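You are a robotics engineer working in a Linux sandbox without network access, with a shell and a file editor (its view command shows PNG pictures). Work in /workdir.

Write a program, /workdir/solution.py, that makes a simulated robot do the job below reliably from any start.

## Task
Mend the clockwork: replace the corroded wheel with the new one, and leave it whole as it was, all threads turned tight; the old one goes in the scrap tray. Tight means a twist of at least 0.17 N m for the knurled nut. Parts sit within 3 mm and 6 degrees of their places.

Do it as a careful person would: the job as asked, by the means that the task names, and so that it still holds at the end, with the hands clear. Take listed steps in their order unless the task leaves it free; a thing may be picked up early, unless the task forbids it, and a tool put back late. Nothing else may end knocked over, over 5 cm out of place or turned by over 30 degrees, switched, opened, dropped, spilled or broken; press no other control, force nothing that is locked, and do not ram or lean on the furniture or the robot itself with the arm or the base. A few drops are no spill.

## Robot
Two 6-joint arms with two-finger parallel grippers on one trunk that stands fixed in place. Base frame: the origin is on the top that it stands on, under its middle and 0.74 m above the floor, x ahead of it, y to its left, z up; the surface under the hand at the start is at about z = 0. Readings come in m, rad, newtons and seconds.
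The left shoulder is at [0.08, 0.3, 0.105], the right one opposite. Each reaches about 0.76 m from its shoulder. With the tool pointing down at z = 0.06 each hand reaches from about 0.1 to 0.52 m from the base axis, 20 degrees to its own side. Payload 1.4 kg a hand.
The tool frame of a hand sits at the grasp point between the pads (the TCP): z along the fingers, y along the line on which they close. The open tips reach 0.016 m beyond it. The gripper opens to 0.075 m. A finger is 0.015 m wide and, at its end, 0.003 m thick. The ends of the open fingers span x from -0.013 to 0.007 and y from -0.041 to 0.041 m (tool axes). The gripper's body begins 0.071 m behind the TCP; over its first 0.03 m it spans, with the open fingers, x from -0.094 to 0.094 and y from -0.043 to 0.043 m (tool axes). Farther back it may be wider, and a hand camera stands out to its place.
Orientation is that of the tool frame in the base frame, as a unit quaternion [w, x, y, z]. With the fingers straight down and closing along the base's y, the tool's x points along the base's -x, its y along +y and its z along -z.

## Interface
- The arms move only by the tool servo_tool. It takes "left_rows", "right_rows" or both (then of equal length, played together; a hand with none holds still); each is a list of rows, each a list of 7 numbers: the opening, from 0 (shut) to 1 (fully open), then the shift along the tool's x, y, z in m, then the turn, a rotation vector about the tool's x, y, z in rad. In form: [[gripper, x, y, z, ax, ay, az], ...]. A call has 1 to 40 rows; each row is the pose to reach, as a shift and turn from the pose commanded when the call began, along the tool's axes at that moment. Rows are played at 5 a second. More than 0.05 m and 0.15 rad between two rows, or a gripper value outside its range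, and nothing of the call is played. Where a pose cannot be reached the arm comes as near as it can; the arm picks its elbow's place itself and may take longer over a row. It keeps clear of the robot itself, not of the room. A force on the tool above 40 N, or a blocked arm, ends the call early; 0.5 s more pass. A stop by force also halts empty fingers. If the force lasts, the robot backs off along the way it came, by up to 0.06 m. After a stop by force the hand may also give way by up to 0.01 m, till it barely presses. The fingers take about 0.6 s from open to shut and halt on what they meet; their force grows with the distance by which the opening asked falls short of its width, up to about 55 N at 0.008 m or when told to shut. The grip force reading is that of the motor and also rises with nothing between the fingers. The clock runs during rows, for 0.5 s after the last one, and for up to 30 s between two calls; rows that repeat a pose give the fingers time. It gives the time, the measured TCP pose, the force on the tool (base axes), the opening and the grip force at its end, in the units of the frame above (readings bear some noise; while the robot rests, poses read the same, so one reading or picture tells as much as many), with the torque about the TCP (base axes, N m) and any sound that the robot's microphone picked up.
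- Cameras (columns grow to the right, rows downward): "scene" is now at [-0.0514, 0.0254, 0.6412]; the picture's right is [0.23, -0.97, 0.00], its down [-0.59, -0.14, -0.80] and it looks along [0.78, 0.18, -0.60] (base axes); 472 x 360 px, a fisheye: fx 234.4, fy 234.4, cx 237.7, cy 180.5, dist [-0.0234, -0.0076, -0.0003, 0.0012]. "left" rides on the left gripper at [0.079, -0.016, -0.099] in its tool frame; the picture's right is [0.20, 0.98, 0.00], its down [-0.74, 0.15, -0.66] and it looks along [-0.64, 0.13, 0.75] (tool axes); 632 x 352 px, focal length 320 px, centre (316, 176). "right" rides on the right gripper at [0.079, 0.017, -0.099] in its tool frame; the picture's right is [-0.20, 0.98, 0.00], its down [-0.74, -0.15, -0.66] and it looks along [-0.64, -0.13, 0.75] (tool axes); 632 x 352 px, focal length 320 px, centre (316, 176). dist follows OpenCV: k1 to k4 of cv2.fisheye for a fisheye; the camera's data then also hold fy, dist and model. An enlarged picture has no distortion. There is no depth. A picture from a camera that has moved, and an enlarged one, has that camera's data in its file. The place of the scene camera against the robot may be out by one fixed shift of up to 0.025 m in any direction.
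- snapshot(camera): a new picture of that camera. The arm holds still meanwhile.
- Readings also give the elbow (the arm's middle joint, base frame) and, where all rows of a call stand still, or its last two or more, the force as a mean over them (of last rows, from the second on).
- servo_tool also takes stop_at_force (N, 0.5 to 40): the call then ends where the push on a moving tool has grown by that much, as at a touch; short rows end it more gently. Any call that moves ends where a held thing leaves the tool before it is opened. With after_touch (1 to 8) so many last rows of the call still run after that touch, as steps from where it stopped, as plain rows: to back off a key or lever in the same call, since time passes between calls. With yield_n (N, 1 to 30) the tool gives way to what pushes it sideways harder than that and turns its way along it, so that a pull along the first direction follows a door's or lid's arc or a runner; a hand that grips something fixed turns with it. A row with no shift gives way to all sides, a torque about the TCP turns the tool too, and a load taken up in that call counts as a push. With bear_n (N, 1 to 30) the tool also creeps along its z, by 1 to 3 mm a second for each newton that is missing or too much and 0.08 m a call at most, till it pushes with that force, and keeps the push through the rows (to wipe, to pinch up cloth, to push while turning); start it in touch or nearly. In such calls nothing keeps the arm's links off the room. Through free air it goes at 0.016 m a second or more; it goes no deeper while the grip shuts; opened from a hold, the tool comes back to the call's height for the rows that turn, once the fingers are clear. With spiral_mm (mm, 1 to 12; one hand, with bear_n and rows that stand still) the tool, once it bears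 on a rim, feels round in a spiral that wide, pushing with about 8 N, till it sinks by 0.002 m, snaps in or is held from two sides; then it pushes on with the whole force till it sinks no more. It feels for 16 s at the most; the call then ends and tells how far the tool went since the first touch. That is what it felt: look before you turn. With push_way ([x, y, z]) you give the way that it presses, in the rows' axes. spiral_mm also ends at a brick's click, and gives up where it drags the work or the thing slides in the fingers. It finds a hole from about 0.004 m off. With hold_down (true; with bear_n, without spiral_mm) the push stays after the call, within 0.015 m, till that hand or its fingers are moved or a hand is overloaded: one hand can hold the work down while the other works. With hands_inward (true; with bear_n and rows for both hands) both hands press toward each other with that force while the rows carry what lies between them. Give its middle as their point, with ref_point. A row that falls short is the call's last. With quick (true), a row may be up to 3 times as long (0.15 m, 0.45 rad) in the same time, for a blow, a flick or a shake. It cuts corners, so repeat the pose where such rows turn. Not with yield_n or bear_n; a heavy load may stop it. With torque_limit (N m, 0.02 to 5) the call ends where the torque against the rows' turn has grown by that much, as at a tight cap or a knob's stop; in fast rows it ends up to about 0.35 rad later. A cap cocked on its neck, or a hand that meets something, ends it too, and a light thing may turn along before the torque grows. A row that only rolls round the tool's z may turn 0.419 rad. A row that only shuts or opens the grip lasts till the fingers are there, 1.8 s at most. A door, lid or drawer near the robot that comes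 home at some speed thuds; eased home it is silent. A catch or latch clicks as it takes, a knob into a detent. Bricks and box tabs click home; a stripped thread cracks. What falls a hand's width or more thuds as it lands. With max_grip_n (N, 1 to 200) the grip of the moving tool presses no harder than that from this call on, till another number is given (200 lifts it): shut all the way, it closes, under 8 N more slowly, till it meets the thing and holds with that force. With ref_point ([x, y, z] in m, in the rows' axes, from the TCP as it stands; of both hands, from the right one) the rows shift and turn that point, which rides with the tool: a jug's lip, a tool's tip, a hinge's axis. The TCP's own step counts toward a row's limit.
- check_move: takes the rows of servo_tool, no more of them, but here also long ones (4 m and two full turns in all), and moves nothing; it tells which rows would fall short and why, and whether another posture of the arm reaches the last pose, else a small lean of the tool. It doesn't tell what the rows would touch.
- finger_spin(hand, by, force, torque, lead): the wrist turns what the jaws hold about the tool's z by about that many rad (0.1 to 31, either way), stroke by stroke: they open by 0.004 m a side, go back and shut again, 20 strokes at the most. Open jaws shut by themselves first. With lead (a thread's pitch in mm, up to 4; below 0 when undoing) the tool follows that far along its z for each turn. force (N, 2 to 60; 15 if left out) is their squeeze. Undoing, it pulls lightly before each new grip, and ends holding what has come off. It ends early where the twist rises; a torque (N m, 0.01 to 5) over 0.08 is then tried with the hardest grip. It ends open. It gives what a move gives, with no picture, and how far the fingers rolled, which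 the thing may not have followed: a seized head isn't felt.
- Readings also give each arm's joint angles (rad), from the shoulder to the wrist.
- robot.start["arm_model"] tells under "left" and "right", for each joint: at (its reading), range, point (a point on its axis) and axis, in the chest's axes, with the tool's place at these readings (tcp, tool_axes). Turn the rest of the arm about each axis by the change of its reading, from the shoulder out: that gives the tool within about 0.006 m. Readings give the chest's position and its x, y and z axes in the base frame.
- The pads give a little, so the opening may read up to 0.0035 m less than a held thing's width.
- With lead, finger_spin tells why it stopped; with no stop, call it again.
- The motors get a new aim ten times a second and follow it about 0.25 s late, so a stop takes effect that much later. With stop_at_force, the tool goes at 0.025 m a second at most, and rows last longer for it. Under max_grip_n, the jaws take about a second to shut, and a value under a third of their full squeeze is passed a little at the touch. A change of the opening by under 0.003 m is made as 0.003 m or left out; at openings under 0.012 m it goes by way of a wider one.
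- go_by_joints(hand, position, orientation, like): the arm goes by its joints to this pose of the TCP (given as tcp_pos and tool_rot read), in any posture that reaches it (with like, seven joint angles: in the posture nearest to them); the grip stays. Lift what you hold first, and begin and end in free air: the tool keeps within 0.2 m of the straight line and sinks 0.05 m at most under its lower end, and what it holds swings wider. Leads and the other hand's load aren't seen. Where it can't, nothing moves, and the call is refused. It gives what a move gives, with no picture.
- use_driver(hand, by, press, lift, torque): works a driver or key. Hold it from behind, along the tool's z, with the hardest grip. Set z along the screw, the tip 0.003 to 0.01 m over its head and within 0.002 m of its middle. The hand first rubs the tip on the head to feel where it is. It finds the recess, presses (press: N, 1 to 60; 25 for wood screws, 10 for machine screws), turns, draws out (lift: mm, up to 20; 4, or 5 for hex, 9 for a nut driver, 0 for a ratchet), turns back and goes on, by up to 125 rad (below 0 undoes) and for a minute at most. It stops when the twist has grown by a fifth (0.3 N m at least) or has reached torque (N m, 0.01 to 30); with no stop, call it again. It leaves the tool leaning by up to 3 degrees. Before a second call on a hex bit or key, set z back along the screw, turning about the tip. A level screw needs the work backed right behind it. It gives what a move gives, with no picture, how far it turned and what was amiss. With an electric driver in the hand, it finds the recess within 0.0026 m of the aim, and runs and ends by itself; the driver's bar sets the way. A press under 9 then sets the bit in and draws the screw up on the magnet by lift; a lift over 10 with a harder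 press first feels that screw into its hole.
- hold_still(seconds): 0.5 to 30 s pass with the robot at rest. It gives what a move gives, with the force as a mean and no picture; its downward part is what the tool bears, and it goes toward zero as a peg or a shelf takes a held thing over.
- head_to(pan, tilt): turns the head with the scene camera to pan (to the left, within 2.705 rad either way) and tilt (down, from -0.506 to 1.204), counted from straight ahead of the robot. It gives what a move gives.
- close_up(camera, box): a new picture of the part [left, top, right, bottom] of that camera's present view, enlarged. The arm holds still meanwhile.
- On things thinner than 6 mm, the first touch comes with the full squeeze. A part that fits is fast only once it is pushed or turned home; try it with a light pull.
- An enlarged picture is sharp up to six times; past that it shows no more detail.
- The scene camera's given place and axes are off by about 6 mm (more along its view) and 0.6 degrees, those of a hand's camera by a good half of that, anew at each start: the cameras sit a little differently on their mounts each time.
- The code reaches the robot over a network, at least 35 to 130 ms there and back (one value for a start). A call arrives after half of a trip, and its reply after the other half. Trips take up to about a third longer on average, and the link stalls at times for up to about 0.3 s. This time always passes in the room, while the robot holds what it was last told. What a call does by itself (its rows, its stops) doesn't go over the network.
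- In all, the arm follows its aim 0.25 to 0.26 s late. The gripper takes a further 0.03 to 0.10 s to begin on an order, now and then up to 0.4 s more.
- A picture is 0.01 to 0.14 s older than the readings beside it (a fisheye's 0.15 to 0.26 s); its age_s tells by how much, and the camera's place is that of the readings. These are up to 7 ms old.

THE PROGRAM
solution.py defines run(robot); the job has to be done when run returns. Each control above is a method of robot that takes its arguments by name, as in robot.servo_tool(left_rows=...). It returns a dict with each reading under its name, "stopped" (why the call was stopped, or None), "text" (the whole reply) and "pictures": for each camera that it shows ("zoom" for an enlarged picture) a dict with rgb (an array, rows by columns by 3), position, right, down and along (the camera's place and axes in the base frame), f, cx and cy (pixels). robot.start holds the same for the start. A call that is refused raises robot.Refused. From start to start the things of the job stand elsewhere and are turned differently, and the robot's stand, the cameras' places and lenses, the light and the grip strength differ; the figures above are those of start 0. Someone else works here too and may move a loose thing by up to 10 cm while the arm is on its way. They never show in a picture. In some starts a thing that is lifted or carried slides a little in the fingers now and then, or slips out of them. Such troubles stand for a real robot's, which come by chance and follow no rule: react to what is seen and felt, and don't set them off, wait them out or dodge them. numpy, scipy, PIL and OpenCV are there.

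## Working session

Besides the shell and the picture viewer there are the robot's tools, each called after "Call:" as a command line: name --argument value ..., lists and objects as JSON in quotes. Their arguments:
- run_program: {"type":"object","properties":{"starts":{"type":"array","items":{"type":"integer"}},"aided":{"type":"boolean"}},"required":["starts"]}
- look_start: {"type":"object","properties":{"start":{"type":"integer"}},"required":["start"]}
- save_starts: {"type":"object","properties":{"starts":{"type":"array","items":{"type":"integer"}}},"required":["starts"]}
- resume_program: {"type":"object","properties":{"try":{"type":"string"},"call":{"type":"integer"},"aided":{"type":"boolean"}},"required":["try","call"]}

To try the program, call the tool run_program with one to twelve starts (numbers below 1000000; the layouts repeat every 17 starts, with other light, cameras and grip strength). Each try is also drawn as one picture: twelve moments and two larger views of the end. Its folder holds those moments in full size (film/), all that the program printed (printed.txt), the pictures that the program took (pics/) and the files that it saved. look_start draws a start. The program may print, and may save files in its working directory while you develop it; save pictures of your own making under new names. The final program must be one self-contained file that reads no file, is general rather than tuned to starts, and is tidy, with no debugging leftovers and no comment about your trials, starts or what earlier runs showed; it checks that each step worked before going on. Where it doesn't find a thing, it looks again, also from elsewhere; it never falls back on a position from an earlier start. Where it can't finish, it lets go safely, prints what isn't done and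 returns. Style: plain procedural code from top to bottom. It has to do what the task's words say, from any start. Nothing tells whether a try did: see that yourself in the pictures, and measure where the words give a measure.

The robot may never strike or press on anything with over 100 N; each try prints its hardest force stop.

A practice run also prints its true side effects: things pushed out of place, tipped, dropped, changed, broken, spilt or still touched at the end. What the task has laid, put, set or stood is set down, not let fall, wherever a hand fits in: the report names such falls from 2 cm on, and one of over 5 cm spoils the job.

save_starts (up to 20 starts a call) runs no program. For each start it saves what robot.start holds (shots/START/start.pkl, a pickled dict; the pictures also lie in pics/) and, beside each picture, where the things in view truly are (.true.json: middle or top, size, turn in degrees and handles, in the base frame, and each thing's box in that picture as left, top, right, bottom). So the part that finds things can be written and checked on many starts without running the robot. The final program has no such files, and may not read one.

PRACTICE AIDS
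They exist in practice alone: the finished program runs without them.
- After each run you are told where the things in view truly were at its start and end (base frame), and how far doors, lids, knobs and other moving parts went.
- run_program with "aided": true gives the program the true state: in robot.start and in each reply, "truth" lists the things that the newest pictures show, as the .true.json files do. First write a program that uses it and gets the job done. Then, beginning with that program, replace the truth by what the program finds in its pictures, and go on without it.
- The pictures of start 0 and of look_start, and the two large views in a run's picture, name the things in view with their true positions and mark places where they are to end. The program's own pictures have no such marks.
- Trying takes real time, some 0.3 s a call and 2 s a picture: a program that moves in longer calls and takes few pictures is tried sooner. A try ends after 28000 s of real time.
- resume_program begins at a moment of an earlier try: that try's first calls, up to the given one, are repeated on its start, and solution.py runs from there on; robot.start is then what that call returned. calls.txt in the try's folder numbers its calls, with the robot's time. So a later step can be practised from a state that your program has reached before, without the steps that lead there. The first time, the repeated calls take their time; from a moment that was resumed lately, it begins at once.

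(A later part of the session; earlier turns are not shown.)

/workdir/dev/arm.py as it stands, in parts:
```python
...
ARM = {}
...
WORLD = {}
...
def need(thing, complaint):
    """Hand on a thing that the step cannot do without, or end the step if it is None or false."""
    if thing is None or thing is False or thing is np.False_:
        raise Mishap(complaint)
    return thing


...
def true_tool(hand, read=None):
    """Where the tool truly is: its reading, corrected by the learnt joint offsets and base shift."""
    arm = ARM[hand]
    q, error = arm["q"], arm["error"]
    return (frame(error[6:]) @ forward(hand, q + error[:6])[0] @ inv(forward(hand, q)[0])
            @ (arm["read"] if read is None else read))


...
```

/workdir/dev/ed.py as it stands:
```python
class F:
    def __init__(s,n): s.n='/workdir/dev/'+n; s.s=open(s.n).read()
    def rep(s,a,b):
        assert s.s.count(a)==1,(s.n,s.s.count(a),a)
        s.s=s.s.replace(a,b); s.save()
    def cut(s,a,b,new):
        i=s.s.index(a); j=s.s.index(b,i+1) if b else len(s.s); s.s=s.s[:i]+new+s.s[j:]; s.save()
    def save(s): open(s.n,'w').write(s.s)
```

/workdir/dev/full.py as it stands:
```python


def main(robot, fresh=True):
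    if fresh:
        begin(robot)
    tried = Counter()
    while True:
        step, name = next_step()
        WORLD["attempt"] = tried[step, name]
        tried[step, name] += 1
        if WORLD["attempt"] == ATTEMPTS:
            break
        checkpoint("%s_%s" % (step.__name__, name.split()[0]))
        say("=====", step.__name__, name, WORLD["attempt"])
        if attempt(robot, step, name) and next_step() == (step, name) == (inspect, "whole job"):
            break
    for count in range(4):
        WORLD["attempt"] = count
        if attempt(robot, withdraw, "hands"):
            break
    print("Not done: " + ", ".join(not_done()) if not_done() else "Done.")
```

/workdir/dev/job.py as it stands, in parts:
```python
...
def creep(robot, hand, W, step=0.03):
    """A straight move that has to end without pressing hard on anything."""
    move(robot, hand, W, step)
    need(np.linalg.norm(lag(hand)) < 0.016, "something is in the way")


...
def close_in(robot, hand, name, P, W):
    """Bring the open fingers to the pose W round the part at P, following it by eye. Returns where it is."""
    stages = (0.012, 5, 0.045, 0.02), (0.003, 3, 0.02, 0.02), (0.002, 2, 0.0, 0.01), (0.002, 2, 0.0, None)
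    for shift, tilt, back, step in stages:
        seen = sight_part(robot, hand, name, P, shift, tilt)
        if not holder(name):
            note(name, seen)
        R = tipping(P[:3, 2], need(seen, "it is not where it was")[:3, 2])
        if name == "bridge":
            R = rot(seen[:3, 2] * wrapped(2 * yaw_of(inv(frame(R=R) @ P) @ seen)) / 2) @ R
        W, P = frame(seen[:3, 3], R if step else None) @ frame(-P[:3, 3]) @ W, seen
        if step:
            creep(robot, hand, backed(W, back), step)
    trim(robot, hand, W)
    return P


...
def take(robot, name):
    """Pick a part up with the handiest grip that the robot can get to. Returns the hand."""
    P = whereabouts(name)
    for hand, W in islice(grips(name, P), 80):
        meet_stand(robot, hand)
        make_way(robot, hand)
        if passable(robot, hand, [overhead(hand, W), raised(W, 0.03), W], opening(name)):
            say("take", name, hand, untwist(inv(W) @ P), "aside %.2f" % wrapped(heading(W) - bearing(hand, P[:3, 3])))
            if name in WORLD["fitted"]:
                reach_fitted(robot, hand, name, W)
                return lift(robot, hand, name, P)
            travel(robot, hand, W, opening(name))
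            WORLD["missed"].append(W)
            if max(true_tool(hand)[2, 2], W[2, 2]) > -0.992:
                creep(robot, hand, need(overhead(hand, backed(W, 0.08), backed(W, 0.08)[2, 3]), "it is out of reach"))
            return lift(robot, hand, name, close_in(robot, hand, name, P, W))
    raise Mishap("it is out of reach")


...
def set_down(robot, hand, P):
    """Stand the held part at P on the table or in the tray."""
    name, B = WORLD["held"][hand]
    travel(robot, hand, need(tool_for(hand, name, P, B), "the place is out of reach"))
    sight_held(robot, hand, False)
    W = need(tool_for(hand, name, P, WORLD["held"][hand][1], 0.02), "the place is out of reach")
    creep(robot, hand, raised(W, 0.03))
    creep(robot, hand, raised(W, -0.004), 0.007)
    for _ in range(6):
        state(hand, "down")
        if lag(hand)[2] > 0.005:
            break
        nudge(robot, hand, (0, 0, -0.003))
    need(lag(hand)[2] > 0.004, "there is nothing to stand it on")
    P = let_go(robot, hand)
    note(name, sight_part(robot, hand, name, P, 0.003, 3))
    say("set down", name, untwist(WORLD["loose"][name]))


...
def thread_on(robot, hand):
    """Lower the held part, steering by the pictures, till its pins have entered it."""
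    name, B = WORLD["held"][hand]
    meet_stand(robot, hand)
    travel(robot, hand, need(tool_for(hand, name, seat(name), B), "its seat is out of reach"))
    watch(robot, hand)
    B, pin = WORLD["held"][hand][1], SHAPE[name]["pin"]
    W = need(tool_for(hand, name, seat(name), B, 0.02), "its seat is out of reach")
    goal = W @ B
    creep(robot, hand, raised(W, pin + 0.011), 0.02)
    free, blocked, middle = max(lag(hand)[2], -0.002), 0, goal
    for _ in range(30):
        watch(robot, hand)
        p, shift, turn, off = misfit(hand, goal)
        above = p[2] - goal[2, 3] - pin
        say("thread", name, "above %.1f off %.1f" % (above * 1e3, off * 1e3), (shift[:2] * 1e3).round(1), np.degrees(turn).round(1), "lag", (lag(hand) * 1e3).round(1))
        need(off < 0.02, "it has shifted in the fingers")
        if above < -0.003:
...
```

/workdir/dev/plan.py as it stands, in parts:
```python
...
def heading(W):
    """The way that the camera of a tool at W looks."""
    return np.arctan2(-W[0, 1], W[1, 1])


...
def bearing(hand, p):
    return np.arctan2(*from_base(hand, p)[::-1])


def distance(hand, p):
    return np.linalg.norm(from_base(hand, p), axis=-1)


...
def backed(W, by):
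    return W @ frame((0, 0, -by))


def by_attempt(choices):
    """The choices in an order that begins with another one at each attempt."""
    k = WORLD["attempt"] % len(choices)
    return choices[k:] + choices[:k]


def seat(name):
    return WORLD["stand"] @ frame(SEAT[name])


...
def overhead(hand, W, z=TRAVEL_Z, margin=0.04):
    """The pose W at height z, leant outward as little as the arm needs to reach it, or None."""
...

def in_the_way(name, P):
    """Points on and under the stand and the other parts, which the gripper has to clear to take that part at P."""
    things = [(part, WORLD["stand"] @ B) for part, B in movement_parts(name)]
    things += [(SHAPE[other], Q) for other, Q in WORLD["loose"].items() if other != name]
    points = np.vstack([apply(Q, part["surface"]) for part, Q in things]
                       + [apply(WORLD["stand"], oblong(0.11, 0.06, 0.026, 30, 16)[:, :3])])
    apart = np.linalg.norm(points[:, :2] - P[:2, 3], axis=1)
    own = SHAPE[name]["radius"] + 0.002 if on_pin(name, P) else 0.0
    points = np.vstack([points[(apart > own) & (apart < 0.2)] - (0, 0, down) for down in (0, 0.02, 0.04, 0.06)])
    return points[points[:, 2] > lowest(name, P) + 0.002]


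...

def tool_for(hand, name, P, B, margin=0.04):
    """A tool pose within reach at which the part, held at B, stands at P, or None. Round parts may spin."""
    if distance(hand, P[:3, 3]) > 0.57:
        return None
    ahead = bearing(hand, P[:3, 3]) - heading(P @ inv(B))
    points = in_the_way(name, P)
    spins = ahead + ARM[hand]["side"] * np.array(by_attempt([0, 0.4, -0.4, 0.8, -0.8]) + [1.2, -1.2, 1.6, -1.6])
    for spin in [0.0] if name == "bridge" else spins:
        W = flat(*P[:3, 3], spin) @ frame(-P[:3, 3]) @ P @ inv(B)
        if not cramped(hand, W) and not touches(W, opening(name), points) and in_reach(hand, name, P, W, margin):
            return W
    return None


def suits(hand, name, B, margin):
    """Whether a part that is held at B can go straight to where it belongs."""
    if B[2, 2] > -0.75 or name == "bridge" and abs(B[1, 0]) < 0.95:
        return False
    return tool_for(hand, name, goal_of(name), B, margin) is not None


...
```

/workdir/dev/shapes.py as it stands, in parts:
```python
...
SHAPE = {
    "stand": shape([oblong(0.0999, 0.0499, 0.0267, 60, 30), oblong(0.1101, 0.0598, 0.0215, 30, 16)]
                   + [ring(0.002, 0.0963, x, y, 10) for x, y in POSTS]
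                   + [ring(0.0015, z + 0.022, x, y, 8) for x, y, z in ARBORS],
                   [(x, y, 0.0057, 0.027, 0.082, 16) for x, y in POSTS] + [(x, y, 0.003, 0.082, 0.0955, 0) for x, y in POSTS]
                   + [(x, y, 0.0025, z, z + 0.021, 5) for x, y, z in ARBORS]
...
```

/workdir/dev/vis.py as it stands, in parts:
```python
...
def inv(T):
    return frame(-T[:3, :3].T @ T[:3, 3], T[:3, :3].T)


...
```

```bash
cd /workdir/dev && python - <<'E'
from ed import F
p=F('plan.py')
p.rep('''def tool_for(hand, name, P, B, margin=0.04):
    """A tool pose within reach at which the part, held at B, stands at P, or None. Round parts may spin."""
    if distance(hand, P[:3, 3]) > 0.57:
        return None
    ahead = bearing(hand, P[:3, 3]) - heading(P @ inv(B))
    points = in_the_way(name, P)
    spins = ahead + ARM[hand]["side"] * np.array(by_attempt([0, 0.4, -0.4, 0.8, -0.8]) + [1.2, -1.2, 1.6, -1.6])
    for spin in [0.0] if name == "bridge" else spins:
''','''def tool_for(hand, name, P, B, margin=0.04, ways=None):
    """A tool pose within reach at which the part, held at B, stands at P, or None. Round parts may head any of the ways."""
    if distance(hand, P[:3, 3]) > 0.57:
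        return None
    if ways is None:
        asides = np.array(by_attempt([0, 0.4, -0.4, 0.8, -0.8]) + [1.2, -1.2, 1.6, -1.6])
        ways = bearing(hand, P[:3, 3]) + ARM[hand]["side"] * asides
    points = in_the_way(name, P)
    for spin in [0.0] if name == "bridge" else ways - heading(P @ inv(B)):
''')
p.rep('''def suits(hand, name, B, margin):''','''def tool_below(hand, P):
    """The tool pose, headed about as the tool now is, at which the part that it holds stands at P."""
    name, B = WORLD["held"][hand]
    ways = heading(true_tool(hand)) + np.array([0, 0.15, -0.15, 0.3, -0.3, 0.5, -0.5])
    return need(tool_for(hand, name, P, B, 0.02, ways), "the place is out of reach")


def suits(hand, name, B, margin):''')
p.rep('''def in_the_way(name, P):''','''def short_of(hand, W, back):
    """The pose W drawn back along the fingers. Once these are clear of the part it may lean, if the arm needs that."""
    W = backed(W, back)
    return W if back < 0.04 else need(overhead(hand, W, W[2, 3]), "it is out of reach")


def in_the_way(name, P):''')
j=F('job.py')
j.rep('creep(robot, hand, backed(W, back), step)','creep(robot, hand, short_of(hand, W, back), step)')
j.rep('creep(robot, hand, need(overhead(hand, backed(W, 0.08), backed(W, 0.08)[2, 3]), "it is out of reach"))','creep(robot, hand, short_of(hand, W, 0.08))')
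j.rep('W = need(tool_for(hand, name, P, WORLD["held"][hand][1], 0.02), "the place is out of reach")','W = tool_below(hand, P)')
j.rep('''    B, pin = WORLD["held"][hand][1], SHAPE[name]["pin"]
    W = need(tool_for(hand, name, seat(name), B, 0.02), "its seat is out of reach")
    goal = W @ B
''','''    W, pin = tool_below(hand, seat(name)), SHAPE[name]["pin"]
    goal = W @ WORLD["held"][hand][1]
''')
E
cat inj.py full.py > e15.py; ./mk e15.py
```

```text
(no output)
```

Call:
run_program --starts '[134,135,136,137,138,139,140,141,142,143]'

```text
start 134: the program ran to its end; ended at 655 s after 360 calls; force stops 1, the hardest at 40 N; side effects: none; picture: runs/031_start134/film.png
truly, at the start (base frame, m): movement stand middle [0.203, 0.06, 0.048], turned -21.0 degrees; spring barrel middle [0.17, 0.085, 0.043], turned -21.0 degrees; escape wheel middle [0.249, 0.033, 0.066], turned -21.0 degrees; new wheel middle [0.191, -0.094, 0.013], turned 62.0 degrees; dial bridge middle [0.203, 0.06, 0.09], turned -21.0 degrees; knurled nut middle [0.12, 0.091, 0.091], turned -21.0 degrees; knurled nut middle [0.285, 0.029, 0.091], turned -21.0 degrees; corroded wheel middle [0.19, 0.052, 0.052], turned -21.0 degrees; movement scrap top [0.445, 0.28, 0.004], turned -90.0 degrees; scrap tray middle [0.445, 0.28, 0.011], turned -90.0 degrees; peg board middle [0.323, -0.191, 0.012], turned -98.0 degrees; dinner candle middle [0.45, 0.45, 0.038], turned -90.0 degrees; short candle cup middle [0.34, 0.465, 0.018], turned -90.0 degrees; dinner candle middle [0.45, 0.51, 0.038], turned -90.0 degrees; lens board middle [0.35, -0.51, 0.037], turned 0.0 degrees; card carrier middle [0.44, -0.51, 0.029], turned 0.0 degrees
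truly, at the end (base frame, m): movement stand middle [0.202, 0.059, 0.048], turned -20.0 degrees; spring barrel middle [0.169, 0.083, 0.043], turned -21.0 degrees; third wheel middle [0.226, 0.056, 0.059], turned -20.0 degrees; escape wheel middle [0.249, 0.032, 0.066], turned -20.0 degrees; new wheel middle [0.191, -0.094, 0.013], turned 62.0 degrees; dial bridge middle [0.29, 0.274, 0.008], turned 55.0 degrees; knurled nut middle [0.133, 0.105, 0.038], turned 35.0 degrees; knurled nut middle [0.312, 0.152, 0.007], turned -121.0 degrees; corroded wheel middle [0.19, 0.05, 0.052], turned -20.0 degrees; movement scrap top [0.445, 0.28, 0.004], turned -90.0 degrees; eye hood middle [0.249, -0.51, 0.031], turned 0.0 degrees; drip pan middle [0.24, 0.461, 0.005], turned -90.0 degrees; drip pan middle [0.24, 0.543, 0.005], turned -90.0 degrees; dividing fin middle [0.24, -0.65, 0.03], turned -90.0 degrees; short candle cup middle [0.34, 0.465, 0.018], turned -90.0 degrees; short candle cup middle [0.34, 0.54, 0.018], turned -90.0 degrees
INJ first nut [0.17 0.12 0.14]
first nut: x
first nut: the arm was stopped
first nut: it is not where it was
first nut: the fingers do not get round it
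first nut: the fingers do not get round it
first nut: the fingers do not get round it
first nut: the fingers do not get round it
first nut: the fingers do not get round it
first nut: the fingers do not get round it
first nut: the fingers do not get round it
first nut: something is in the way
first nut: it is not where it was
first nut: it is not where it was
Not done: old wheel, new wheel, bridge, first nut, second nut

start 135: the program ran to its end; ended at 1199 s after 582 calls; force stops 6, the hardest at 48 N; side effects: none; picture: runs/031_start135/film.png
truly, at the start (base frame, m): movement stand middle [0.21, 0.01, 0.048], turned -84.0 degrees; spring barrel middle [0.218, 0.051, 0.043], turned -84.0 degrees; escape wheel middle [0.207, -0.044, 0.066], turned -84.0 degrees; new wheel middle [0.222, -0.31, 0.025], turned -105.0 degrees; dial bridge middle [0.21, 0.01, 0.09], turned -84.0 degrees; knurled nut middle [0.201, 0.098, 0.091], turned -84.0 degrees; knurled nut middle [0.219, -0.077, 0.091], turned -84.0 degrees; corroded wheel middle [0.197, 0.018, 0.052], turned -84.0 degrees; movement scrap top [0.445, 0.28, 0.004], turned -90.0 degrees; scrap tray middle [0.445, 0.28, 0.011], turned -90.0 degrees; dinner candle middle [0.45, 0.45, 0.038], turned -90.0 degrees; peg board middle [0.254, -0.302, 0.012], turned -60.0 degrees; short candle cup middle [0.34, 0.465, 0.018], turned -90.0 degrees; dinner candle middle [0.45, 0.51, 0.038], turned -90.0 degrees; lens board middle [0.35, -0.51, 0.037], turned 0.0 degrees; candle holder block middle [0.45, 0.51, 0.011], turned -90.0 degrees
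truly, at the end (base frame, m): movement stand middle [0.21, 0.01, 0.048], turned -84.0 degrees; spring barrel middle [0.218, 0.051, 0.043], turned -84.0 degrees; third wheel middle [0.219, -0.012, 0.059], turned -135.0 degrees; escape wheel middle [0.221, -0.057, 0.047], turned -155.0 degrees; new wheel middle [0.222, -0.31, 0.025], turned -105.0 degrees; dial bridge middle [0.369, -0.099, 0.008], turned -88.0 degrees; knurled nut middle [0.23, 0.164, 0.007], turned -158.0 degrees; knurled nut middle [0.291, -0.162, 0.007], turned 128.0 degrees; corroded wheel middle [0.197, 0.018, 0.052], turned -84.0 degrees; movement scrap top [0.445, 0.28, 0.004], turned -90.0 degrees; eye hood middle [0.249, -0.51, 0.031], turned 0.0 degrees; drip pan middle [0.24, 0.461, 0.005], turned -90.0 degrees; drip pan middle [0.24, 0.543, 0.005], turned -90.0 degrees; peg board middle [0.254, -0.302, 0.012], turned -60.0 degrees; lens board middle [0.35, -0.51, 0.037], turned 0.0 degrees; short candle cup middle [0.34, 0.465, 0.018], turned -90.0 degrees
INJ first nut [0.24 0.16 0.14]
first nut: x
INJ escape wheel [ 0.22 -0.12  0.14]
escape wheel: x
escape wheel: it is nowhere to be seen
escape wheel: it is nowhere to be seen
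escape wheel: it is nowhere to be seen
escape wheel: something is in the way
escape wheel: something is in the way
escape wheel: the arm was stopped
escape wheel: something is in the way
escape wheel: the arm was stopped
escape wheel: something is in the way
escape wheel: the arm was stopped
escape wheel: something is in the way
escape wheel: something is in the way
escape wheel: the arm was stopped
escape wheel: the arm was stopped
escape wheel: the arm was stopped
Not done: old wheel, new wheel, escape wheel, bridge, first nut, second nut

start 136: the program ran to its end; ended at 924 s after 637 calls; force stops 0; side effects: none; picture: runs/031_start136/film.png
truly, at the start (base frame, m): movement stand middle [0.226, 0.327, 0.048], turned -100.0 degrees; third wheel middle [0.227, 0.302, 0.059], turned -100.0 degrees; escape wheel middle [0.207, 0.276, 0.066], turned -100.0 degrees; new wheel middle [0.214, 0.09, 0.013], turned -42.0 degrees; dial bridge middle [0.226, 0.327, 0.09], turned -100.0 degrees; knurled nut middle [0.21, 0.24, 0.091], turned -100.0 degrees; corroded wheel middle [0.215, 0.338, 0.052], turned -100.0 degrees; movement scrap top [0.395, 0.48, 0.004], turned -90.0 degrees; card carrier middle [0.39, -0.31, 0.029], turned 0.0 degrees; lens board middle [0.3, -0.31, 0.037], turned 0.0 degrees; scrap tray middle [0.395, 0.48, 0.011], turned -90.0 degrees; eye hood middle [0.199, -0.31, 0.031], turned 0.0 degrees; leaflet middle [0.553, 0.096, 0.133], turned -96.0 degrees; slide rail middle [0.43, -0.595, 0.011], turned -90.0 degrees; peg board middle [0.23, 0.01, 0.012], turned -112.0 degrees; leaflet middle [0.604, -0.585, 0.133], turned -90.0 degrees
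truly, at the end (base frame, m): movement stand middle [0.226, 0.326, 0.048], turned -100.0 degrees; spring barrel middle [0.245, 0.363, 0.043], turned -98.0 degrees; third wheel middle [0.228, 0.302, 0.059], turned -74.0 degrees; escape wheel middle [0.208, 0.275, 0.066], turned -114.0 degrees; new wheel middle [0.216, 0.338, 0.052], turned 75.0 degrees; dial bridge middle [0.227, 0.326, 0.09], turned -100.0 degrees; knurled nut middle [0.242, 0.413, 0.091], turned -103.0 degrees; knurled nut middle [0.21, 0.24, 0.091], turned -31.0 degrees; corroded wheel middle [0.397, 0.482, 0.017], turned -121.0 degrees; movement scrap top [0.395, 0.48, 0.004], turned -90.0 degrees; dividing fin middle [0.19, -0.45, 0.03], turned -90.0 degrees; eye hood middle [0.199, -0.31, 0.031], turned 0.0 degrees; lens board middle [0.3, -0.31, 0.037], turned 0.0 degrees; scrap tray middle [0.395, 0.48, 0.011], turned -90.0 degrees; card carrier middle [0.39, -0.31, 0.029], turned 0.0 degrees; dinner candle middle [0.4, 0.65, 0.038], turned -90.0 degrees
INJ first nut [0.28 0.39 0.15]
first nut: x
INJ escape wheel [0.31 0.18 0.16]
escape wheel: x
INJ bridge [0.29 0.31 0.15]
bridge: x
first nut: the other hand does not see it
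Done.

start 137: the program ran to its end; ended at 6150 s after 1542 calls; force stops 0; side effects: none; picture: runs/031_start137/film.png
truly, at the start (base frame, m): movement stand middle [0.367, 0.141, 0.048], turned -86.0 degrees; spring barrel middle [0.377, 0.181, 0.043], turned -86.0 degrees; third wheel middle [0.375, 0.118, 0.059], turned -86.0 degrees; escape wheel middle [0.361, 0.087, 0.066], turned -86.0 degrees; new wheel middle [0.198, -0.023, 0.013], turned 52.0 degrees; dial bridge middle [0.367, 0.141, 0.09], turned -86.0 degrees; knurled nut middle [0.362, 0.229, 0.091], turned -86.0 degrees; knurled nut middle [0.373, 0.053, 0.091], turned -86.0 degrees; corroded wheel middle [0.355, 0.149, 0.052], turned -86.0 degrees; movement scrap top [0.445, 0.38, 0.004], turned -90.0 degrees; scrap tray middle [0.445, 0.38, 0.011], turned -90.0 degrees; lens board middle [0.35, -0.41, 0.037], turned 0.0 degrees; card carrier middle [0.44, -0.41, 0.029], turned 0.0 degrees; peg board middle [0.33, -0.175, 0.012], turned -90.0 degrees; eye hood middle [0.249, -0.41, 0.031], turned 0.0 degrees; dinner candle middle [0.45, 0.55, 0.038], turned -90.0 degrees
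truly, at the end (base frame, m): movement stand middle [0.367, 0.141, 0.048], turned -86.0 degrees; spring barrel middle [0.377, 0.181, 0.043], turned -86.0 degrees; third wheel middle [0.375, 0.118, 0.059], turned -86.0 degrees; escape wheel middle [0.361, 0.087, 0.066], turned -86.0 degrees; new wheel middle [0.198, -0.023, 0.013], turned 52.0 degrees; dial bridge middle [0.366, 0.141, 0.09], turned -86.0 degrees; knurled nut middle [0.253, 0.153, 0.007], turned 107.0 degrees; knurled nut middle [0.252, 0.055, 0.007], turned 141.0 degrees; corroded wheel middle [0.355, 0.149, 0.052], turned -86.0 degrees; movement scrap top [0.445, 0.38, 0.004], turned -90.0 degrees; dividing fin middle [0.24, -0.55, 0.03], turned -90.0 degrees; eye hood middle [0.249, -0.41, 0.031], turned 0.0 degrees; short candle cup middle [0.34, 0.565, 0.018], turned -90.0 degrees; lens board middle [0.35, -0.41, 0.037], turned 0.0 degrees; dinner candle middle [0.45, 0.55, 0.038], turned -90.0 degrees; card carrier middle [0.44, -0.41, 0.029], turned 0.0 degrees
INJ bridge [0.36 0.14 0.12]
bridge: x
third wheel: it is nowhere to be seen
third wheel: it is nowhere to be seen
third wheel: it is nowhere to be seen
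third wheel: it is nowhere to be seen
third wheel: it is nowhere to be seen
third wheel: it is nowhere to be seen
third wheel: it is nowhere to be seen
third wheel: it is nowhere to be seen
third wheel: it is nowhere to be seen
third wheel: it is nowhere to be seen
third wheel: it is nowhere to be seen
third wheel: it is nowhere to be seen
Not done: old wheel, new wheel, third wheel, first nut, second nut

start 138: the program ran to its end; ended at 1125 s after 783 calls; force stops 0; side effects: none; picture: runs/031_start138/film.png
truly, at the start (base frame, m): movement stand middle [0.387, 0.112, 0.048], turned -46.0 degrees; spring barrel middle [0.368, 0.149, 0.043], turned -46.0 degrees; escape wheel middle [0.417, 0.067, 0.066], turned -46.0 degrees; new wheel middle [0.081, -0.16, 0.013], turned -22.0 degrees; dial bridge middle [0.387, 0.112, 0.09], turned -46.0 degrees; knurled nut middle [0.326, 0.176, 0.091], turned -46.0 degrees; knurled nut middle [0.447, 0.048, 0.091], turned -46.0 degrees; corroded wheel middle [0.372, 0.11, 0.052], turned -46.0 degrees; movement scrap top [0.445, 0.43, 0.004], turned -90.0 degrees; lens board middle [0.35, -0.36, 0.037], turned 0.0 degrees; card carrier middle [0.44, -0.36, 0.029], turned 0.0 degrees; scrap tray middle [0.445, 0.43, 0.011], turned -90.0 degrees; eye hood middle [0.249, -0.36, 0.031], turned 0.0 degrees; leaflet middle [0.658, 0.199, 0.133], turned -93.0 degrees; peg board middle [0.209, -0.105, 0.012], turned -78.0 degrees; short candle cup middle [0.34, 0.615, 0.018], turned -90.0 degrees
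truly, at the end (base frame, m): movement stand middle [0.387, 0.112, 0.048], turned -47.0 degrees; spring barrel middle [0.368, 0.15, 0.043], turned -47.0 degrees; third wheel middle [0.408, 0.1, 0.059], turned -8.0 degrees; escape wheel middle [0.416, 0.067, 0.066], turned -154.0 degrees; new wheel middle [0.372, 0.111, 0.052], turned -75.0 degrees; dial bridge middle [0.387, 0.112, 0.09], turned -46.0 degrees; knurled nut middle [0.326, 0.176, 0.091], turned -136.0 degrees; knurled nut middle [0.447, 0.048, 0.091], turned 171.0 degrees; corroded wheel middle [0.447, 0.433, 0.017], turned 4.0 degrees; movement scrap top [0.445, 0.43, 0.004], turned -90.0 degrees; dividing fin middle [0.24, -0.5, 0.03], turned -90.0 degrees; eye hood middle [0.249, -0.36, 0.031], turned 0.0 degrees; short candle cup middle [0.34, 0.615, 0.018], turned -90.0 degrees; lens board middle [0.35, -0.36, 0.037], turned 0.0 degrees; scrap tray middle [0.445, 0.43, 0.011], turned -90.0 degrees; dinner candle middle [0.45, 0.6, 0.038], turned -90.0 degrees
INJ second nut [0.3  0.05 0.15]
second nut: x
INJ escape wheel [0.28 0.06 0.14]
escape wheel: x
escape wheel: it is nowhere to be seen
INJ third wheel [0.26 0.06 0.14]
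third wheel: x
new wheel: it found no way there; nothing moved
Done.

start 139: the program ran to its end; ended at 1139 s after 773 calls; force stops 0; side effects: none; picture: runs/031_start139/film.png
truly, at the start (base frame, m): movement stand middle [0.265, -0.02, 0.048], turned -122.0 degrees; spring barrel middle [0.297, 0.007, 0.043], turned -122.0 degrees; third wheel middle [0.258, -0.043, 0.059], turned -122.0 degrees; escape wheel middle [0.229, -0.06, 0.066], turned -122.0 degrees; new wheel middle [0.346, -0.207, 0.013], turned 60.0 degrees; dial bridge middle [0.265, -0.02, 0.09], turned -122.0 degrees; knurled nut middle [0.312, 0.054, 0.091], turned -122.0 degrees; knurled nut middle [0.218, -0.094, 0.091], turned -122.0 degrees; corroded wheel middle [0.26, -0.006, 0.052], turned -122.0 degrees; movement scrap top [0.395, 0.23, 0.004], turned -90.0 degrees; scrap tray middle [0.395, 0.23, 0.011], turned -90.0 degrees; dinner candle middle [0.4, 0.4, 0.038], turned -90.0 degrees; peg board middle [0.28, -0.325, 0.012], turned -90.0 degrees; dinner candle middle [0.4, 0.46, 0.038], turned -90.0 degrees; candle holder block middle [0.4, 0.46, 0.011], turned -90.0 degrees; dinner candle middle [0.4, 0.52, 0.038], turned -90.0 degrees
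truly, at the end (base frame, m): movement stand middle [0.265, -0.02, 0.048], turned -122.0 degrees; spring barrel middle [0.297, 0.007, 0.043], turned -123.0 degrees; third wheel middle [0.258, -0.044, 0.059], turned -127.0 degrees; escape wheel middle [0.229, -0.06, 0.066], turned -110.0 degrees; new wheel middle [0.26, -0.006, 0.052], turned 147.0 degrees; dial bridge middle [0.265, -0.02, 0.09], turned -123.0 degrees; knurled nut middle [0.312, 0.054, 0.091], turned 101.0 degrees; knurled nut middle [0.218, -0.095, 0.091], turned -44.0 degrees; corroded wheel middle [0.397, 0.238, 0.017], turned 164.0 degrees; movement scrap top [0.395, 0.23, 0.004], turned -90.0 degrees; eye hood middle [0.199, -0.56, 0.031], turned 0.0 degrees; drip pan middle [0.19, 0.411, 0.005], turned -90.0 degrees; lens board middle [0.3, -0.56, 0.037], turned 0.0 degrees; short candle cup middle [0.29, 0.49, 0.018], turned -90.0 degrees; short candle cup middle [0.29, 0.415, 0.018], turned -90.0 degrees; peg board middle [0.28, -0.325, 0.012], turned -90.0 degrees
INJ old wheel [0.32 0.09 0.15]
old wheel: x
old wheel: the arm was stopped
INJ new wheel [ 0.31 -0.1   0.14]
new wheel: x
new wheel: the arm fell short
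INJ bridge [0.21 0.07 0.15]
bridge: x
second nut: it is not where it was
Done.

start 140: the program ran to its end; ended at 915 s after 642 calls; force stops 0; side effects: none; picture: runs/031_start140/film.png
truly, at the start (base frame, m): movement stand middle [0.328, 0.098, 0.048], turned -90.0 degrees; spring barrel middle [0.34, 0.138, 0.043], turned -90.0 degrees; third wheel middle [0.334, 0.075, 0.059], turned -90.0 degrees; escape wheel middle [0.319, 0.045, 0.066], turned -90.0 degrees; new wheel middle [0.11, -0.069, 0.013], turned -179.0 degrees; dial bridge middle [0.328, 0.098, 0.09], turned -90.0 degrees; knurled nut middle [0.328, 0.186, 0.091], turned -90.0 degrees; knurled nut middle [0.328, 0.01, 0.091], turned -90.0 degrees; corroded wheel middle [0.316, 0.107, 0.052], turned -90.0 degrees; movement scrap top [0.395, 0.43, 0.004], turned -90.0 degrees; card carrier middle [0.39, -0.36, 0.029], turned 0.0 degrees; lens board middle [0.3, -0.36, 0.037], turned 0.0 degrees; scrap tray middle [0.395, 0.43, 0.011], turned -90.0 degrees; eye hood middle [0.199, -0.36, 0.031], turned 0.0 degrees; peg board middle [0.28, -0.125, 0.012], turned -90.0 degrees; leaflet middle [0.591, 0.09, 0.133], turned -93.0 degrees
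truly, at the end (base frame, m): movement stand middle [0.329, 0.098, 0.048], turned -90.0 degrees; spring barrel middle [0.341, 0.138, 0.043], turned -90.0 degrees; third wheel middle [0.335, 0.074, 0.059], turned -30.0 degrees; escape wheel middle [0.319, 0.045, 0.066], turned 9.0 degrees; new wheel middle [0.316, 0.107, 0.052], turned -142.0 degrees; dial bridge middle [0.328, 0.097, 0.09], turned -90.0 degrees; knurled nut middle [0.329, 0.186, 0.091], turned 128.0 degrees; knurled nut middle [0.328, 0.01, 0.091], turned -154.0 degrees; corroded wheel middle [0.395, 0.438, 0.017], turned -36.0 degrees; movement scrap top [0.395, 0.43, 0.004], turned -90.0 degrees; dividing fin middle [0.19, -0.5, 0.03], turned -90.0 degrees; eye hood middle [0.199, -0.36, 0.031], turned 0.0 degrees; lens board middle [0.3, -0.36, 0.037], turned 0.0 degrees; card carrier middle [0.39, -0.36, 0.029], turned 0.0 degrees; scrap tray middle [0.395, 0.43, 0.011], turned -90.0 degrees; dinner candle middle [0.4, 0.6, 0.038], turned -90.0 degrees
INJ third wheel [0.36 0.14 0.14]
third wheel: x
INJ third wheel [0.25 0.5  0.16]
third wheel: x
INJ first nut [0.33 0.18 0.14]
first nut: x
Done.

start 141: the program ran to its end; ended at 854 s after 557 calls; force stops 0; side effects: none; picture: runs/031_start141/film.png
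truly, at the start (base frame, m): movement stand middle [0.275, 0.239, 0.048], turned -112.0 degrees; third wheel middle [0.272, 0.214, 0.059], turned -112.0 degrees; escape wheel middle [0.247, 0.193, 0.066], turned -112.0 degrees; new wheel middle [0.168, 0.002, 0.013], turned -52.0 degrees; dial bridge middle [0.275, 0.239, 0.09], turned -112.0 degrees; knurled nut middle [0.308, 0.32, 0.091], turned -112.0 degrees; knurled nut middle [0.242, 0.157, 0.091], turned -112.0 degrees; corroded wheel middle [0.267, 0.251, 0.052], turned -112.0 degrees; movement scrap top [0.445, 0.53, 0.004], turned -90.0 degrees; lens board middle [0.35, -0.26, 0.037], turned 0.0 degrees; card carrier middle [0.44, -0.26, 0.029], turned 0.0 degrees; eye hood middle [0.249, -0.26, 0.031], turned 0.0 degrees; dividing fin middle [0.24, -0.4, 0.03], turned -90.0 degrees; scrap tray middle [0.445, 0.53, 0.011], turned -90.0 degrees; leaflet middle [0.643, 0.158, 0.133], turned -88.0 degrees; slide rail middle [0.48, -0.545, 0.011], turned -90.0 degrees
truly, at the end (base frame, m): movement stand middle [0.275, 0.239, 0.048], turned -112.0 degrees; spring barrel middle [0.301, 0.271, 0.043], turned -112.0 degrees; third wheel middle [0.272, 0.215, 0.059], turned -112.0 degrees; escape wheel middle [0.247, 0.193, 0.066], turned -21.0 degrees; new wheel middle [0.268, 0.251, 0.052], turned 3.0 degrees; dial bridge middle [0.276, 0.239, 0.09], turned -112.0 degrees; knurled nut middle [0.309, 0.321, 0.092], turned -146.0 degrees; knurled nut middle [0.366, 0.133, 0.007], turned 141.0 degrees; corroded wheel middle [0.445, 0.541, 0.017], turned -4.0 degrees; movement scrap top [0.445, 0.53, 0.004], turned -90.0 degrees; dividing fin middle [0.24, -0.4, 0.03], turned -90.0 degrees; eye hood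 middle [0.249, -0.26, 0.031], turned 0.0 degrees; drip pan middle [0.24, 0.711, 0.005], turned -90.0 degrees; lens board middle [0.35, -0.26, 0.037], turned 0.0 degrees; short candle cup middle [0.34, 0.715, 0.018], turned -90.0 degrees; scrap tray middle [0.445, 0.53, 0.011], turned -90.0 degrees
INJ escape wheel [0.3  0.19 0.15]
escape wheel: x
INJ bridge [0.3  0.41 0.14]
bridge: x
INJ first nut [0.29 0.35 0.14]
first nut: x
first nut: it does not get tight
first nut: it is out of reach
first nut: it is out of reach
first nut: it is out of reach
first nut: it is out of reach
first nut: it is out of reach
first nut: it is out of reach
first nut: it is out of reach
first nut: it is out of reach
first nut: it is out of reach
first nut: it is out of reach
Not done: first nut, second nut

start 142: the program ran to its end; ended at 820 s after 617 calls; force stops 0; side effects: none; picture: runs/031_start142/film.png
truly, at the start (base frame, m): movement stand middle [0.3, -0.017, 0.048], turned -82.0 degrees; spring barrel middle [0.307, 0.025, 0.043], turned -82.0 degrees; third wheel middle [0.31, -0.039, 0.059], turned -82.0 degrees; escape wheel middle [0.298, -0.071, 0.066], turned -82.0 degrees; new wheel middle [0.176, -0.239, 0.014], turned 113.0 degrees; dial bridge middle [0.3, -0.017, 0.09], turned -82.0 degrees; knurled nut middle [0.288, 0.071, 0.091], turned -82.0 degrees; knurled nut middle [0.312, -0.104, 0.091], turned -82.0 degrees; corroded wheel middle [0.287, -0.009, 0.052], turned -82.0 degrees; movement scrap top [0.445, 0.28, 0.004], turned -90.0 degrees; scrap tray middle [0.445, 0.28, 0.011], turned -90.0 degrees; peg board middle [0.291, -0.27, 0.012], turned -116.0 degrees; dinner candle middle [0.45, 0.45, 0.038], turned -90.0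 degrees; short candle cup middle [0.34, 0.465, 0.018], turned -90.0 degrees; dinner candle middle [0.45, 0.51, 0.038], turned -90.0 degrees; lens board middle [0.35, -0.51, 0.037], turned 0.0 degrees
truly, at the end (base frame, m): movement stand middle [0.301, -0.017, 0.048], turned -82.0 degrees; spring barrel middle [0.307, 0.025, 0.043], turned -82.0 degrees; third wheel middle [0.31, -0.039, 0.059], turned -111.0 degrees; escape wheel middle [0.299, -0.07, 0.066], turned -22.0 degrees; new wheel middle [0.287, -0.009, 0.052], turned 172.0 degrees; dial bridge middle [0.301, -0.017, 0.09], turned -82.0 degrees; knurled nut middle [0.288, 0.071, 0.091], turned -158.0 degrees; knurled nut middle [0.313, -0.104, 0.091], turned -59.0 degrees; corroded wheel middle [0.449, 0.286, 0.017], turned -32.0 degrees; movement scrap top [0.445, 0.28, 0.004], turned -90.0 degrees; eye hood middle [0.249, -0.51, 0.031], turned 0.0 degrees; drip pan middle [0.24, 0.461, 0.005], turned -90.0 degrees; drip pan middle [0.24, 0.543, 0.005], turned -90.0 degrees; dividing fin middle [0.24, -0.65, 0.03], turned -90.0 degrees; short candle cup middle [0.34, 0.465, 0.018], turned -90.0 degrees; short candle cup middle [0.34, 0.54, 0.018], turned -90.0 degrees
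INJ escape wheel [ 0.34 -0.15  0.14]
escape wheel: x
third wheel: it is not where it was
INJ escape wheel [ 0.32 -0.11  0.14]
escape wheel: x
INJ first nut [0.29 0.07 0.14]
first nut: x
Done.

start 143: the program ran to its end; ended at 1743 s after 1006 calls; force stops 0; side effects: none; picture: runs/031_start143/film.png
truly, at the start (base frame, m): movement stand middle [0.23, 0.073, 0.048], turned -108.0 degrees; spring barrel middle [0.253, 0.108, 0.043], turned -108.0 degrees; third wheel middle [0.229, 0.049, 0.059], turned -108.0 degrees; escape wheel middle [0.205, 0.025, 0.066], turned -108.0 degrees; new wheel middle [0.283, -0.309, 0.025], turned -169.0 degrees; dial bridge middle [0.23, 0.073, 0.09], turned -108.0 degrees; knurled nut middle [0.256, 0.157, 0.091], turned -108.0 degrees; knurled nut middle [0.203, -0.011, 0.091], turned -108.0 degrees; corroded wheel middle [0.221, 0.085, 0.052], turned -108.0 degrees; movement scrap top [0.445, 0.28, 0.004], turned -90.0 degrees; scrap tray middle [0.445, 0.28, 0.011], turned -90.0 degrees; peg board middle [0.277, -0.276, 0.012], turned -120.0 degrees; dinner candle middle [0.45, 0.45, 0.038], turned -90.0 degrees; short candle cup middle [0.34, 0.465, 0.018], turned -90.0 degrees; dinner candle middle [0.45, 0.51, 0.038], turned -90.0 degrees; lens board middle [0.35, -0.51, 0.037], turned 0.0 degrees
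truly, at the end (base frame, m): movement stand middle [0.23, 0.073, 0.048], turned -108.0 degrees; spring barrel middle [0.253, 0.107, 0.043], turned -104.0 degrees; third wheel middle [0.228, 0.049, 0.059], turned -56.0 degrees; escape wheel middle [0.205, 0.025, 0.066], turned -147.0 degrees; new wheel middle [0.221, 0.085, 0.052], turned -30.0 degrees; dial bridge middle [0.362, 0.008, 0.008], turned -106.0 degrees; knurled nut middle [0.275, 0.148, 0.034], turned 148.0 degrees; knurled nut middle [0.227, -0.094, 0.007], turned 115.0 degrees; corroded wheel middle [0.446, 0.287, 0.017], turned 52.0 degrees; movement scrap top [0.445, 0.28, 0.004], turned -90.0 degrees; eye hood middle [0.249, -0.51, 0.031], turned 0.0 degrees; drip pan middle [0.24, 0.461, 0.005], turned -90.0 degrees; drip pan middle [0.24, 0.543, 0.005], turned -90.0 degrees; lens board middle [0.35, -0.51, 0.037], turned 0.0 degrees; short candle cup middle [0.34, 0.465, 0.018], turned -90.0 degrees; short candle cup middle [0.34, 0.54, 0.018], turned -90.0 degrees
INJ escape wheel [0.2  0.03 0.11]
escape wheel: x
INJ third wheel [0.35 0.05 0.14]
third wheel: x
old wheel: the arm was stopped
INJ first nut [0.25 0.17 0.14]
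first nut: x
first nut: it is nowhere to be seen
first nut: it is nowhere to be seen
first nut: it is not where it was
first nut: the fingers do not get round it
first nut: it is not where it was
first nut: it is not where it was
first nut: it is nowhere to be seen
first nut: the fingers do not get round it
first nut: the fingers do not get round it
first nut: it is not where it was
first nut: the fingers do not get round it
first nut: it is not where it was
first nut: the fingers do not get round it
first nut: the fingers do not get round it
first nut: it is not where it was
Not done: bridge, first nut, second nut
```

```bash
cd /workdir/runs; grep -n -A75 "INJECTED first nut" 031_start141/trace.txt | cut -c1-190 | grep -v audit | grep -v " stand left s"
```

```text
304:[429 559s] INJECTED first nut [0.2929 0.352  0.137 ]
305-[429 559s] MISHAP first nut x
306-[430 560s] ===== search first nut 0
307-[440 563s] v156 head stand  s 0.68 n 820 d [ 0.3 -0.1 -1.7] [ -0.8  -0.1 179.2]
312-[440 563s] search first nut last [0.2929 0.352  0.137 ] suspects [[0.268, 0.276], [0.236, 0.66], [0.353, 0.37], [0.266, 0.428], [0.222, 0.606], [0.305, 0.647], [0.164, 0.658], [0.274, 0.
313-[441 563s] check_move every row is in reach
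314-[444 574s] v157 id 0.65 first nut left s 0.74 n 263 d [ 1.9  2.9 23.2] [177.2  15.3  -0.7]
315-[444 574s] found first nut [ 0.2668  0.4333 -0.0012  0.0101 -0.0124  2.0127] stand [ 0.2653  0.2434  0.     -0.     -0.     -1.9549] tray [0.4392 0.5384]
316-[444 574s] ===== put_back first nut 1
317-[445 574s] check_move every row is in reach
318-[445 574s] take first nut left [-0.002   0.      0.0195 -2.2214 -2.2214  0.    ] aside -0.13
319-[447 586s] v158 first nut  s 0.70 n 262 d [ 0.7 -0.8 -0.6] [-0.3 -1.2  0.3]
320-[449 592s] v159 first nut  s 0.71 n 262 d [-1.   0.6  0.2] [ 0.2  0.5 10.9]
321-[451 594s] v160 first nut  s 0.68 n 262 d [-0.6  0.4 -0.2] [-0.   0.1 11.2]
322-[453 596s] v161 first nut  s 0.63 n 263 d [-0.1 -0.5  0.8] [-0.2  0.4 11.2]
323-[457 599s] shut on first nut left stand-frame [-173.2  -68.5   19.6] lag [ 0.9 -3.6  4.7] tilt [-0.1  1. ] q6 0.00 M [-0.08  0.02  0.01] w 0.0234
324-[459 601s] v162 first nut  s 0.70 n 180 d [ 0.   0.  -0.1] [-0.2  0.2 11.1]
325-[462 604s] v163 first nut  s 0.68 n 183 d [-0.  -0.1 -0.1] [-0.1  0.   0. ]
327-[465 605s] v165 first nut  s 0.70 n 182 d [0.  0.1 0.1] [ 0.1 -0.  11.2]
329-[466 605s] thread first nut above 10.5 off 0.4 [-0.2  0.3] [ 0. -0. -0.] lag [ 0.1 -0.1 -0.5]
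330-[469 608s] v167 first nut  s 0.68 n 182 d [0. 0. 0.] [-0.  -0.1  0. ]
332-[470 608s] thread first nut above 4.6 off 0.8 [0.  0.8] [ 0. -0. -0.] lag [-0.3 -1.3 -0.5]
333-[473 610s] v169 first nut  s 0.66 n 182 d [0.1 0.  0.1] [-0.  -0.1 -0. ]
335-[474 610s] thread first nut above 0.9 off 0.4 [ 0.1 -0.4] [ 0. -0. -0.] lag [ 0.5 -1.  -0.3]
336-[476 612s] v171 first nut  s 0.67 n 182 d [0.  0.  0.1] [ 0.1 -0.   0. ]
338-[477 612s] thread first nut above -2.1 off 0.8 [-0.5 -0.7] [ 0. -0. -0.] lag [ 0.6 -0.7  0.8]
339-[479 614s] v173 first nut  s 0.66 n 182 d [0.1 0.  0.1] [ 0.  -0.1  0. ]
341-[480 614s] thread first nut above -6.3 off 0.7 [0.6 0.2] [ 0.  -0.1 -0. ] lag [-0.1 -1.3  0.5]
343-[485 617s] v176 first nut  s 0.60 n 262 d [ -0.3  -0.2 -10.2] [ 0.1 -0.1  5.2]
344-[485 617s] nut [-0.1  0.3 -3.4]
345-[487 629s] slow to -1.60 of -1.90 left stand-frame [-89.5  -0.7 103.8] lag [-0.1 -0.3 -0.7] tilt [-0.5 -0.3] q6 -1.44 M [ 0.03 -0.04  0.05] w 0.0234
346-[490 640s] slow to -1.60 of -1.90 left stand-frame [-89.   -1.1 103.3] lag [-0.7 -0.7 -1.2] tilt [-0.3 -0.3] q6 -1.44 M [ 0.05 -0.06  0.05] w 0.0234
347-[493 652s] slow to -1.60 of -1.90 left stand-frame [-89.1  -1.4 103.1] lag [-0.9 -0.5 -1.4] tilt [-0.2 -0.2] q6 -1.44 M [0.01 0.03 0.03] w 0.0238
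349-[497 655s] v178 first nut  s 0.59 n 262 d [ 0.1 -0.2  0.3] [-0.6  0.5  8.4]
350-[497 655s] nut [-0.3 -0.1 -3. ]
351-[499 668s] slow to -1.60 of -1.90 left stand-frame [-87.8  -1.3 103.5] lag [-1.3 -1.7 -1. ] tilt [-0.7 -0.5] q6 -1.44 M [ 0.05 -0.06  0.03] w 0.0234
352-[502 680s] slow to -1.60 of -1.90 left stand-frame [-86.6  -1.  103.7] lag [-1.4 -3.  -0.7] tilt [-0.5 -0.9] q6 -1.43 M [0.02 0.   0.03] w 0.0234
353-[505 693s] slow to -1.60 of -1.90 left stand-frame [-86.8  -0.6 103.9] lag [-1.  -2.9 -0.6] tilt [-0.4 -0.5] q6 -1.43 M [-0.05  0.    0.04] w 0.0234
355-[509 696s] v180 first nut  s 0.63 n 263 d [ 0.1 -0.3  0.2] [-0.2  0.5  7.8]
356-[509 696s] nut [-0.3 -0.  -2.8]
357-[511 708s] slow to -1.60 of -1.90 left stand-frame [-87.8  -0.9 103.9] lag [-0.9 -1.9 -0.5] tilt [-0.3 -0.8] q6 -1.44 M [-0.02 -0.04  0.06] w 0.0238
358-[514 720s] slow to -1.60 of -1.90 left stand-frame [-86.8  -0.8 103.9] lag [-1.2 -2.9 -0.5] tilt [-0.2 -0.9] q6 -1.43 M [ 0.04 -0.06  0.05] w 0.0234
359-[517 732s] slow to -1.60 of -1.90 left stand-frame [-87.   -0.8 104. ] lag [-1.1 -2.7 -0.4] tilt [-0.3 -1. ] q6 -1.44 M [ 0.08 -0.02  0.06] w 0.0234
361-[521 736s] v182 first nut  s 0.62 n 262 d [ 0.1 -0.4  0.1] [-0.6  0.5  8.4]
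362-[521 736s] nut [-0.4  0.1 -2.6]
363-[523 746s] slow to -1.60 of -1.90 left stand-frame [-88.1  -0.9 104.5] lag [-0.8 -1.6  0. ] tilt [-0.2 -0.8] q6 -1.44 M [0.02 0.01 0.08] w 0.0234
364-[526 758s] slow to -1.60 of -1.90 left stand-frame [-86.8  -0.5 103.3] lag [-1.  -3.  -1.2] tilt [-0.2 -0.7] q6 -1.43 M [ 0.03 -0.02  0.02] w 0.0238
365-[529 770s] slow to -1.60 of -1.90 left stand-frame [-87.5  -1.2 103.7] lag [-1.3 -2.1 -0.8] tilt [-0.3 -0.7] q6 -1.43 M [ 0.09 -0.04  0.02] w 0.0234
367-[533 774s] v184 first nut  s 0.60 n 262 d [ 0.2 -0.4  0.2] [-0.4  0.5  0.5]
368-[533 774s] nut [-0.4 -0.  -2.5]
369-[535 784s] slow to -1.60 of -1.90 left stand-frame [-87.2  -0.7 104.1] lag [-0.9 -2.5 -0.3] tilt [-0.4 -0.3] q6 -1.43 M [-0.03  0.05  0.06] w 0.0234
370-[538 796s] slow to -1.60 of -1.90 left stand-frame [-86.6  -0.3 103.6] lag [-0.7 -3.3 -0.8] tilt [-0.2 -0.7] q6 -1.43 M [-0.04  0.02  0.06] w 0.0238
371-[541 807s] slow to -1.60 of -1.90 left stand-frame [-87.9  -0.8 103.8] lag [-0.7 -1.8 -0.6] tilt [-0.2 -0.5] q6 -1.44 M [ 0.06 -0.02  0.04] w 0.0238
373-[545 810s] v186 first nut  s 0.61 n 264 d [ 0.2 -0.4  0. ] [-0.8  0.5  6.1]
374-[545 810s] nut [-0.5 -0.  -2.4]
375-[547 822s] slow to -1.60 of -1.90 left stand-frame [-86.7  -0.6 104.9] lag [-1.  -3.1  0.4] tilt [-0.5 -0.5] q6 -1.43 M [-0.01  0.02  0.02] w 0.0234
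376-[550 834s] slow to -1.60 of -1.90 left stand-frame [-87.4  -1.  104.4] lag [-1.1 -2.2  0. ] tilt [-0.3 -1. ] q6 -1.44 M [ 0.02 -0.02  0.04] w 0.0234
377-[553 847s] slow to -1.60 of -1.90 left stand-frame [-85.8  -0.5 104.6] lag [-1.2 -3.9  0.2] tilt [-0.3 -1. ] q6 -1.44 M [-0.05 -0.07 -0.05] w 0.0234
378-[555 850s] MISHAP first nut it does not get tight
379-[555 850s] ===== put_back first nut 2
```

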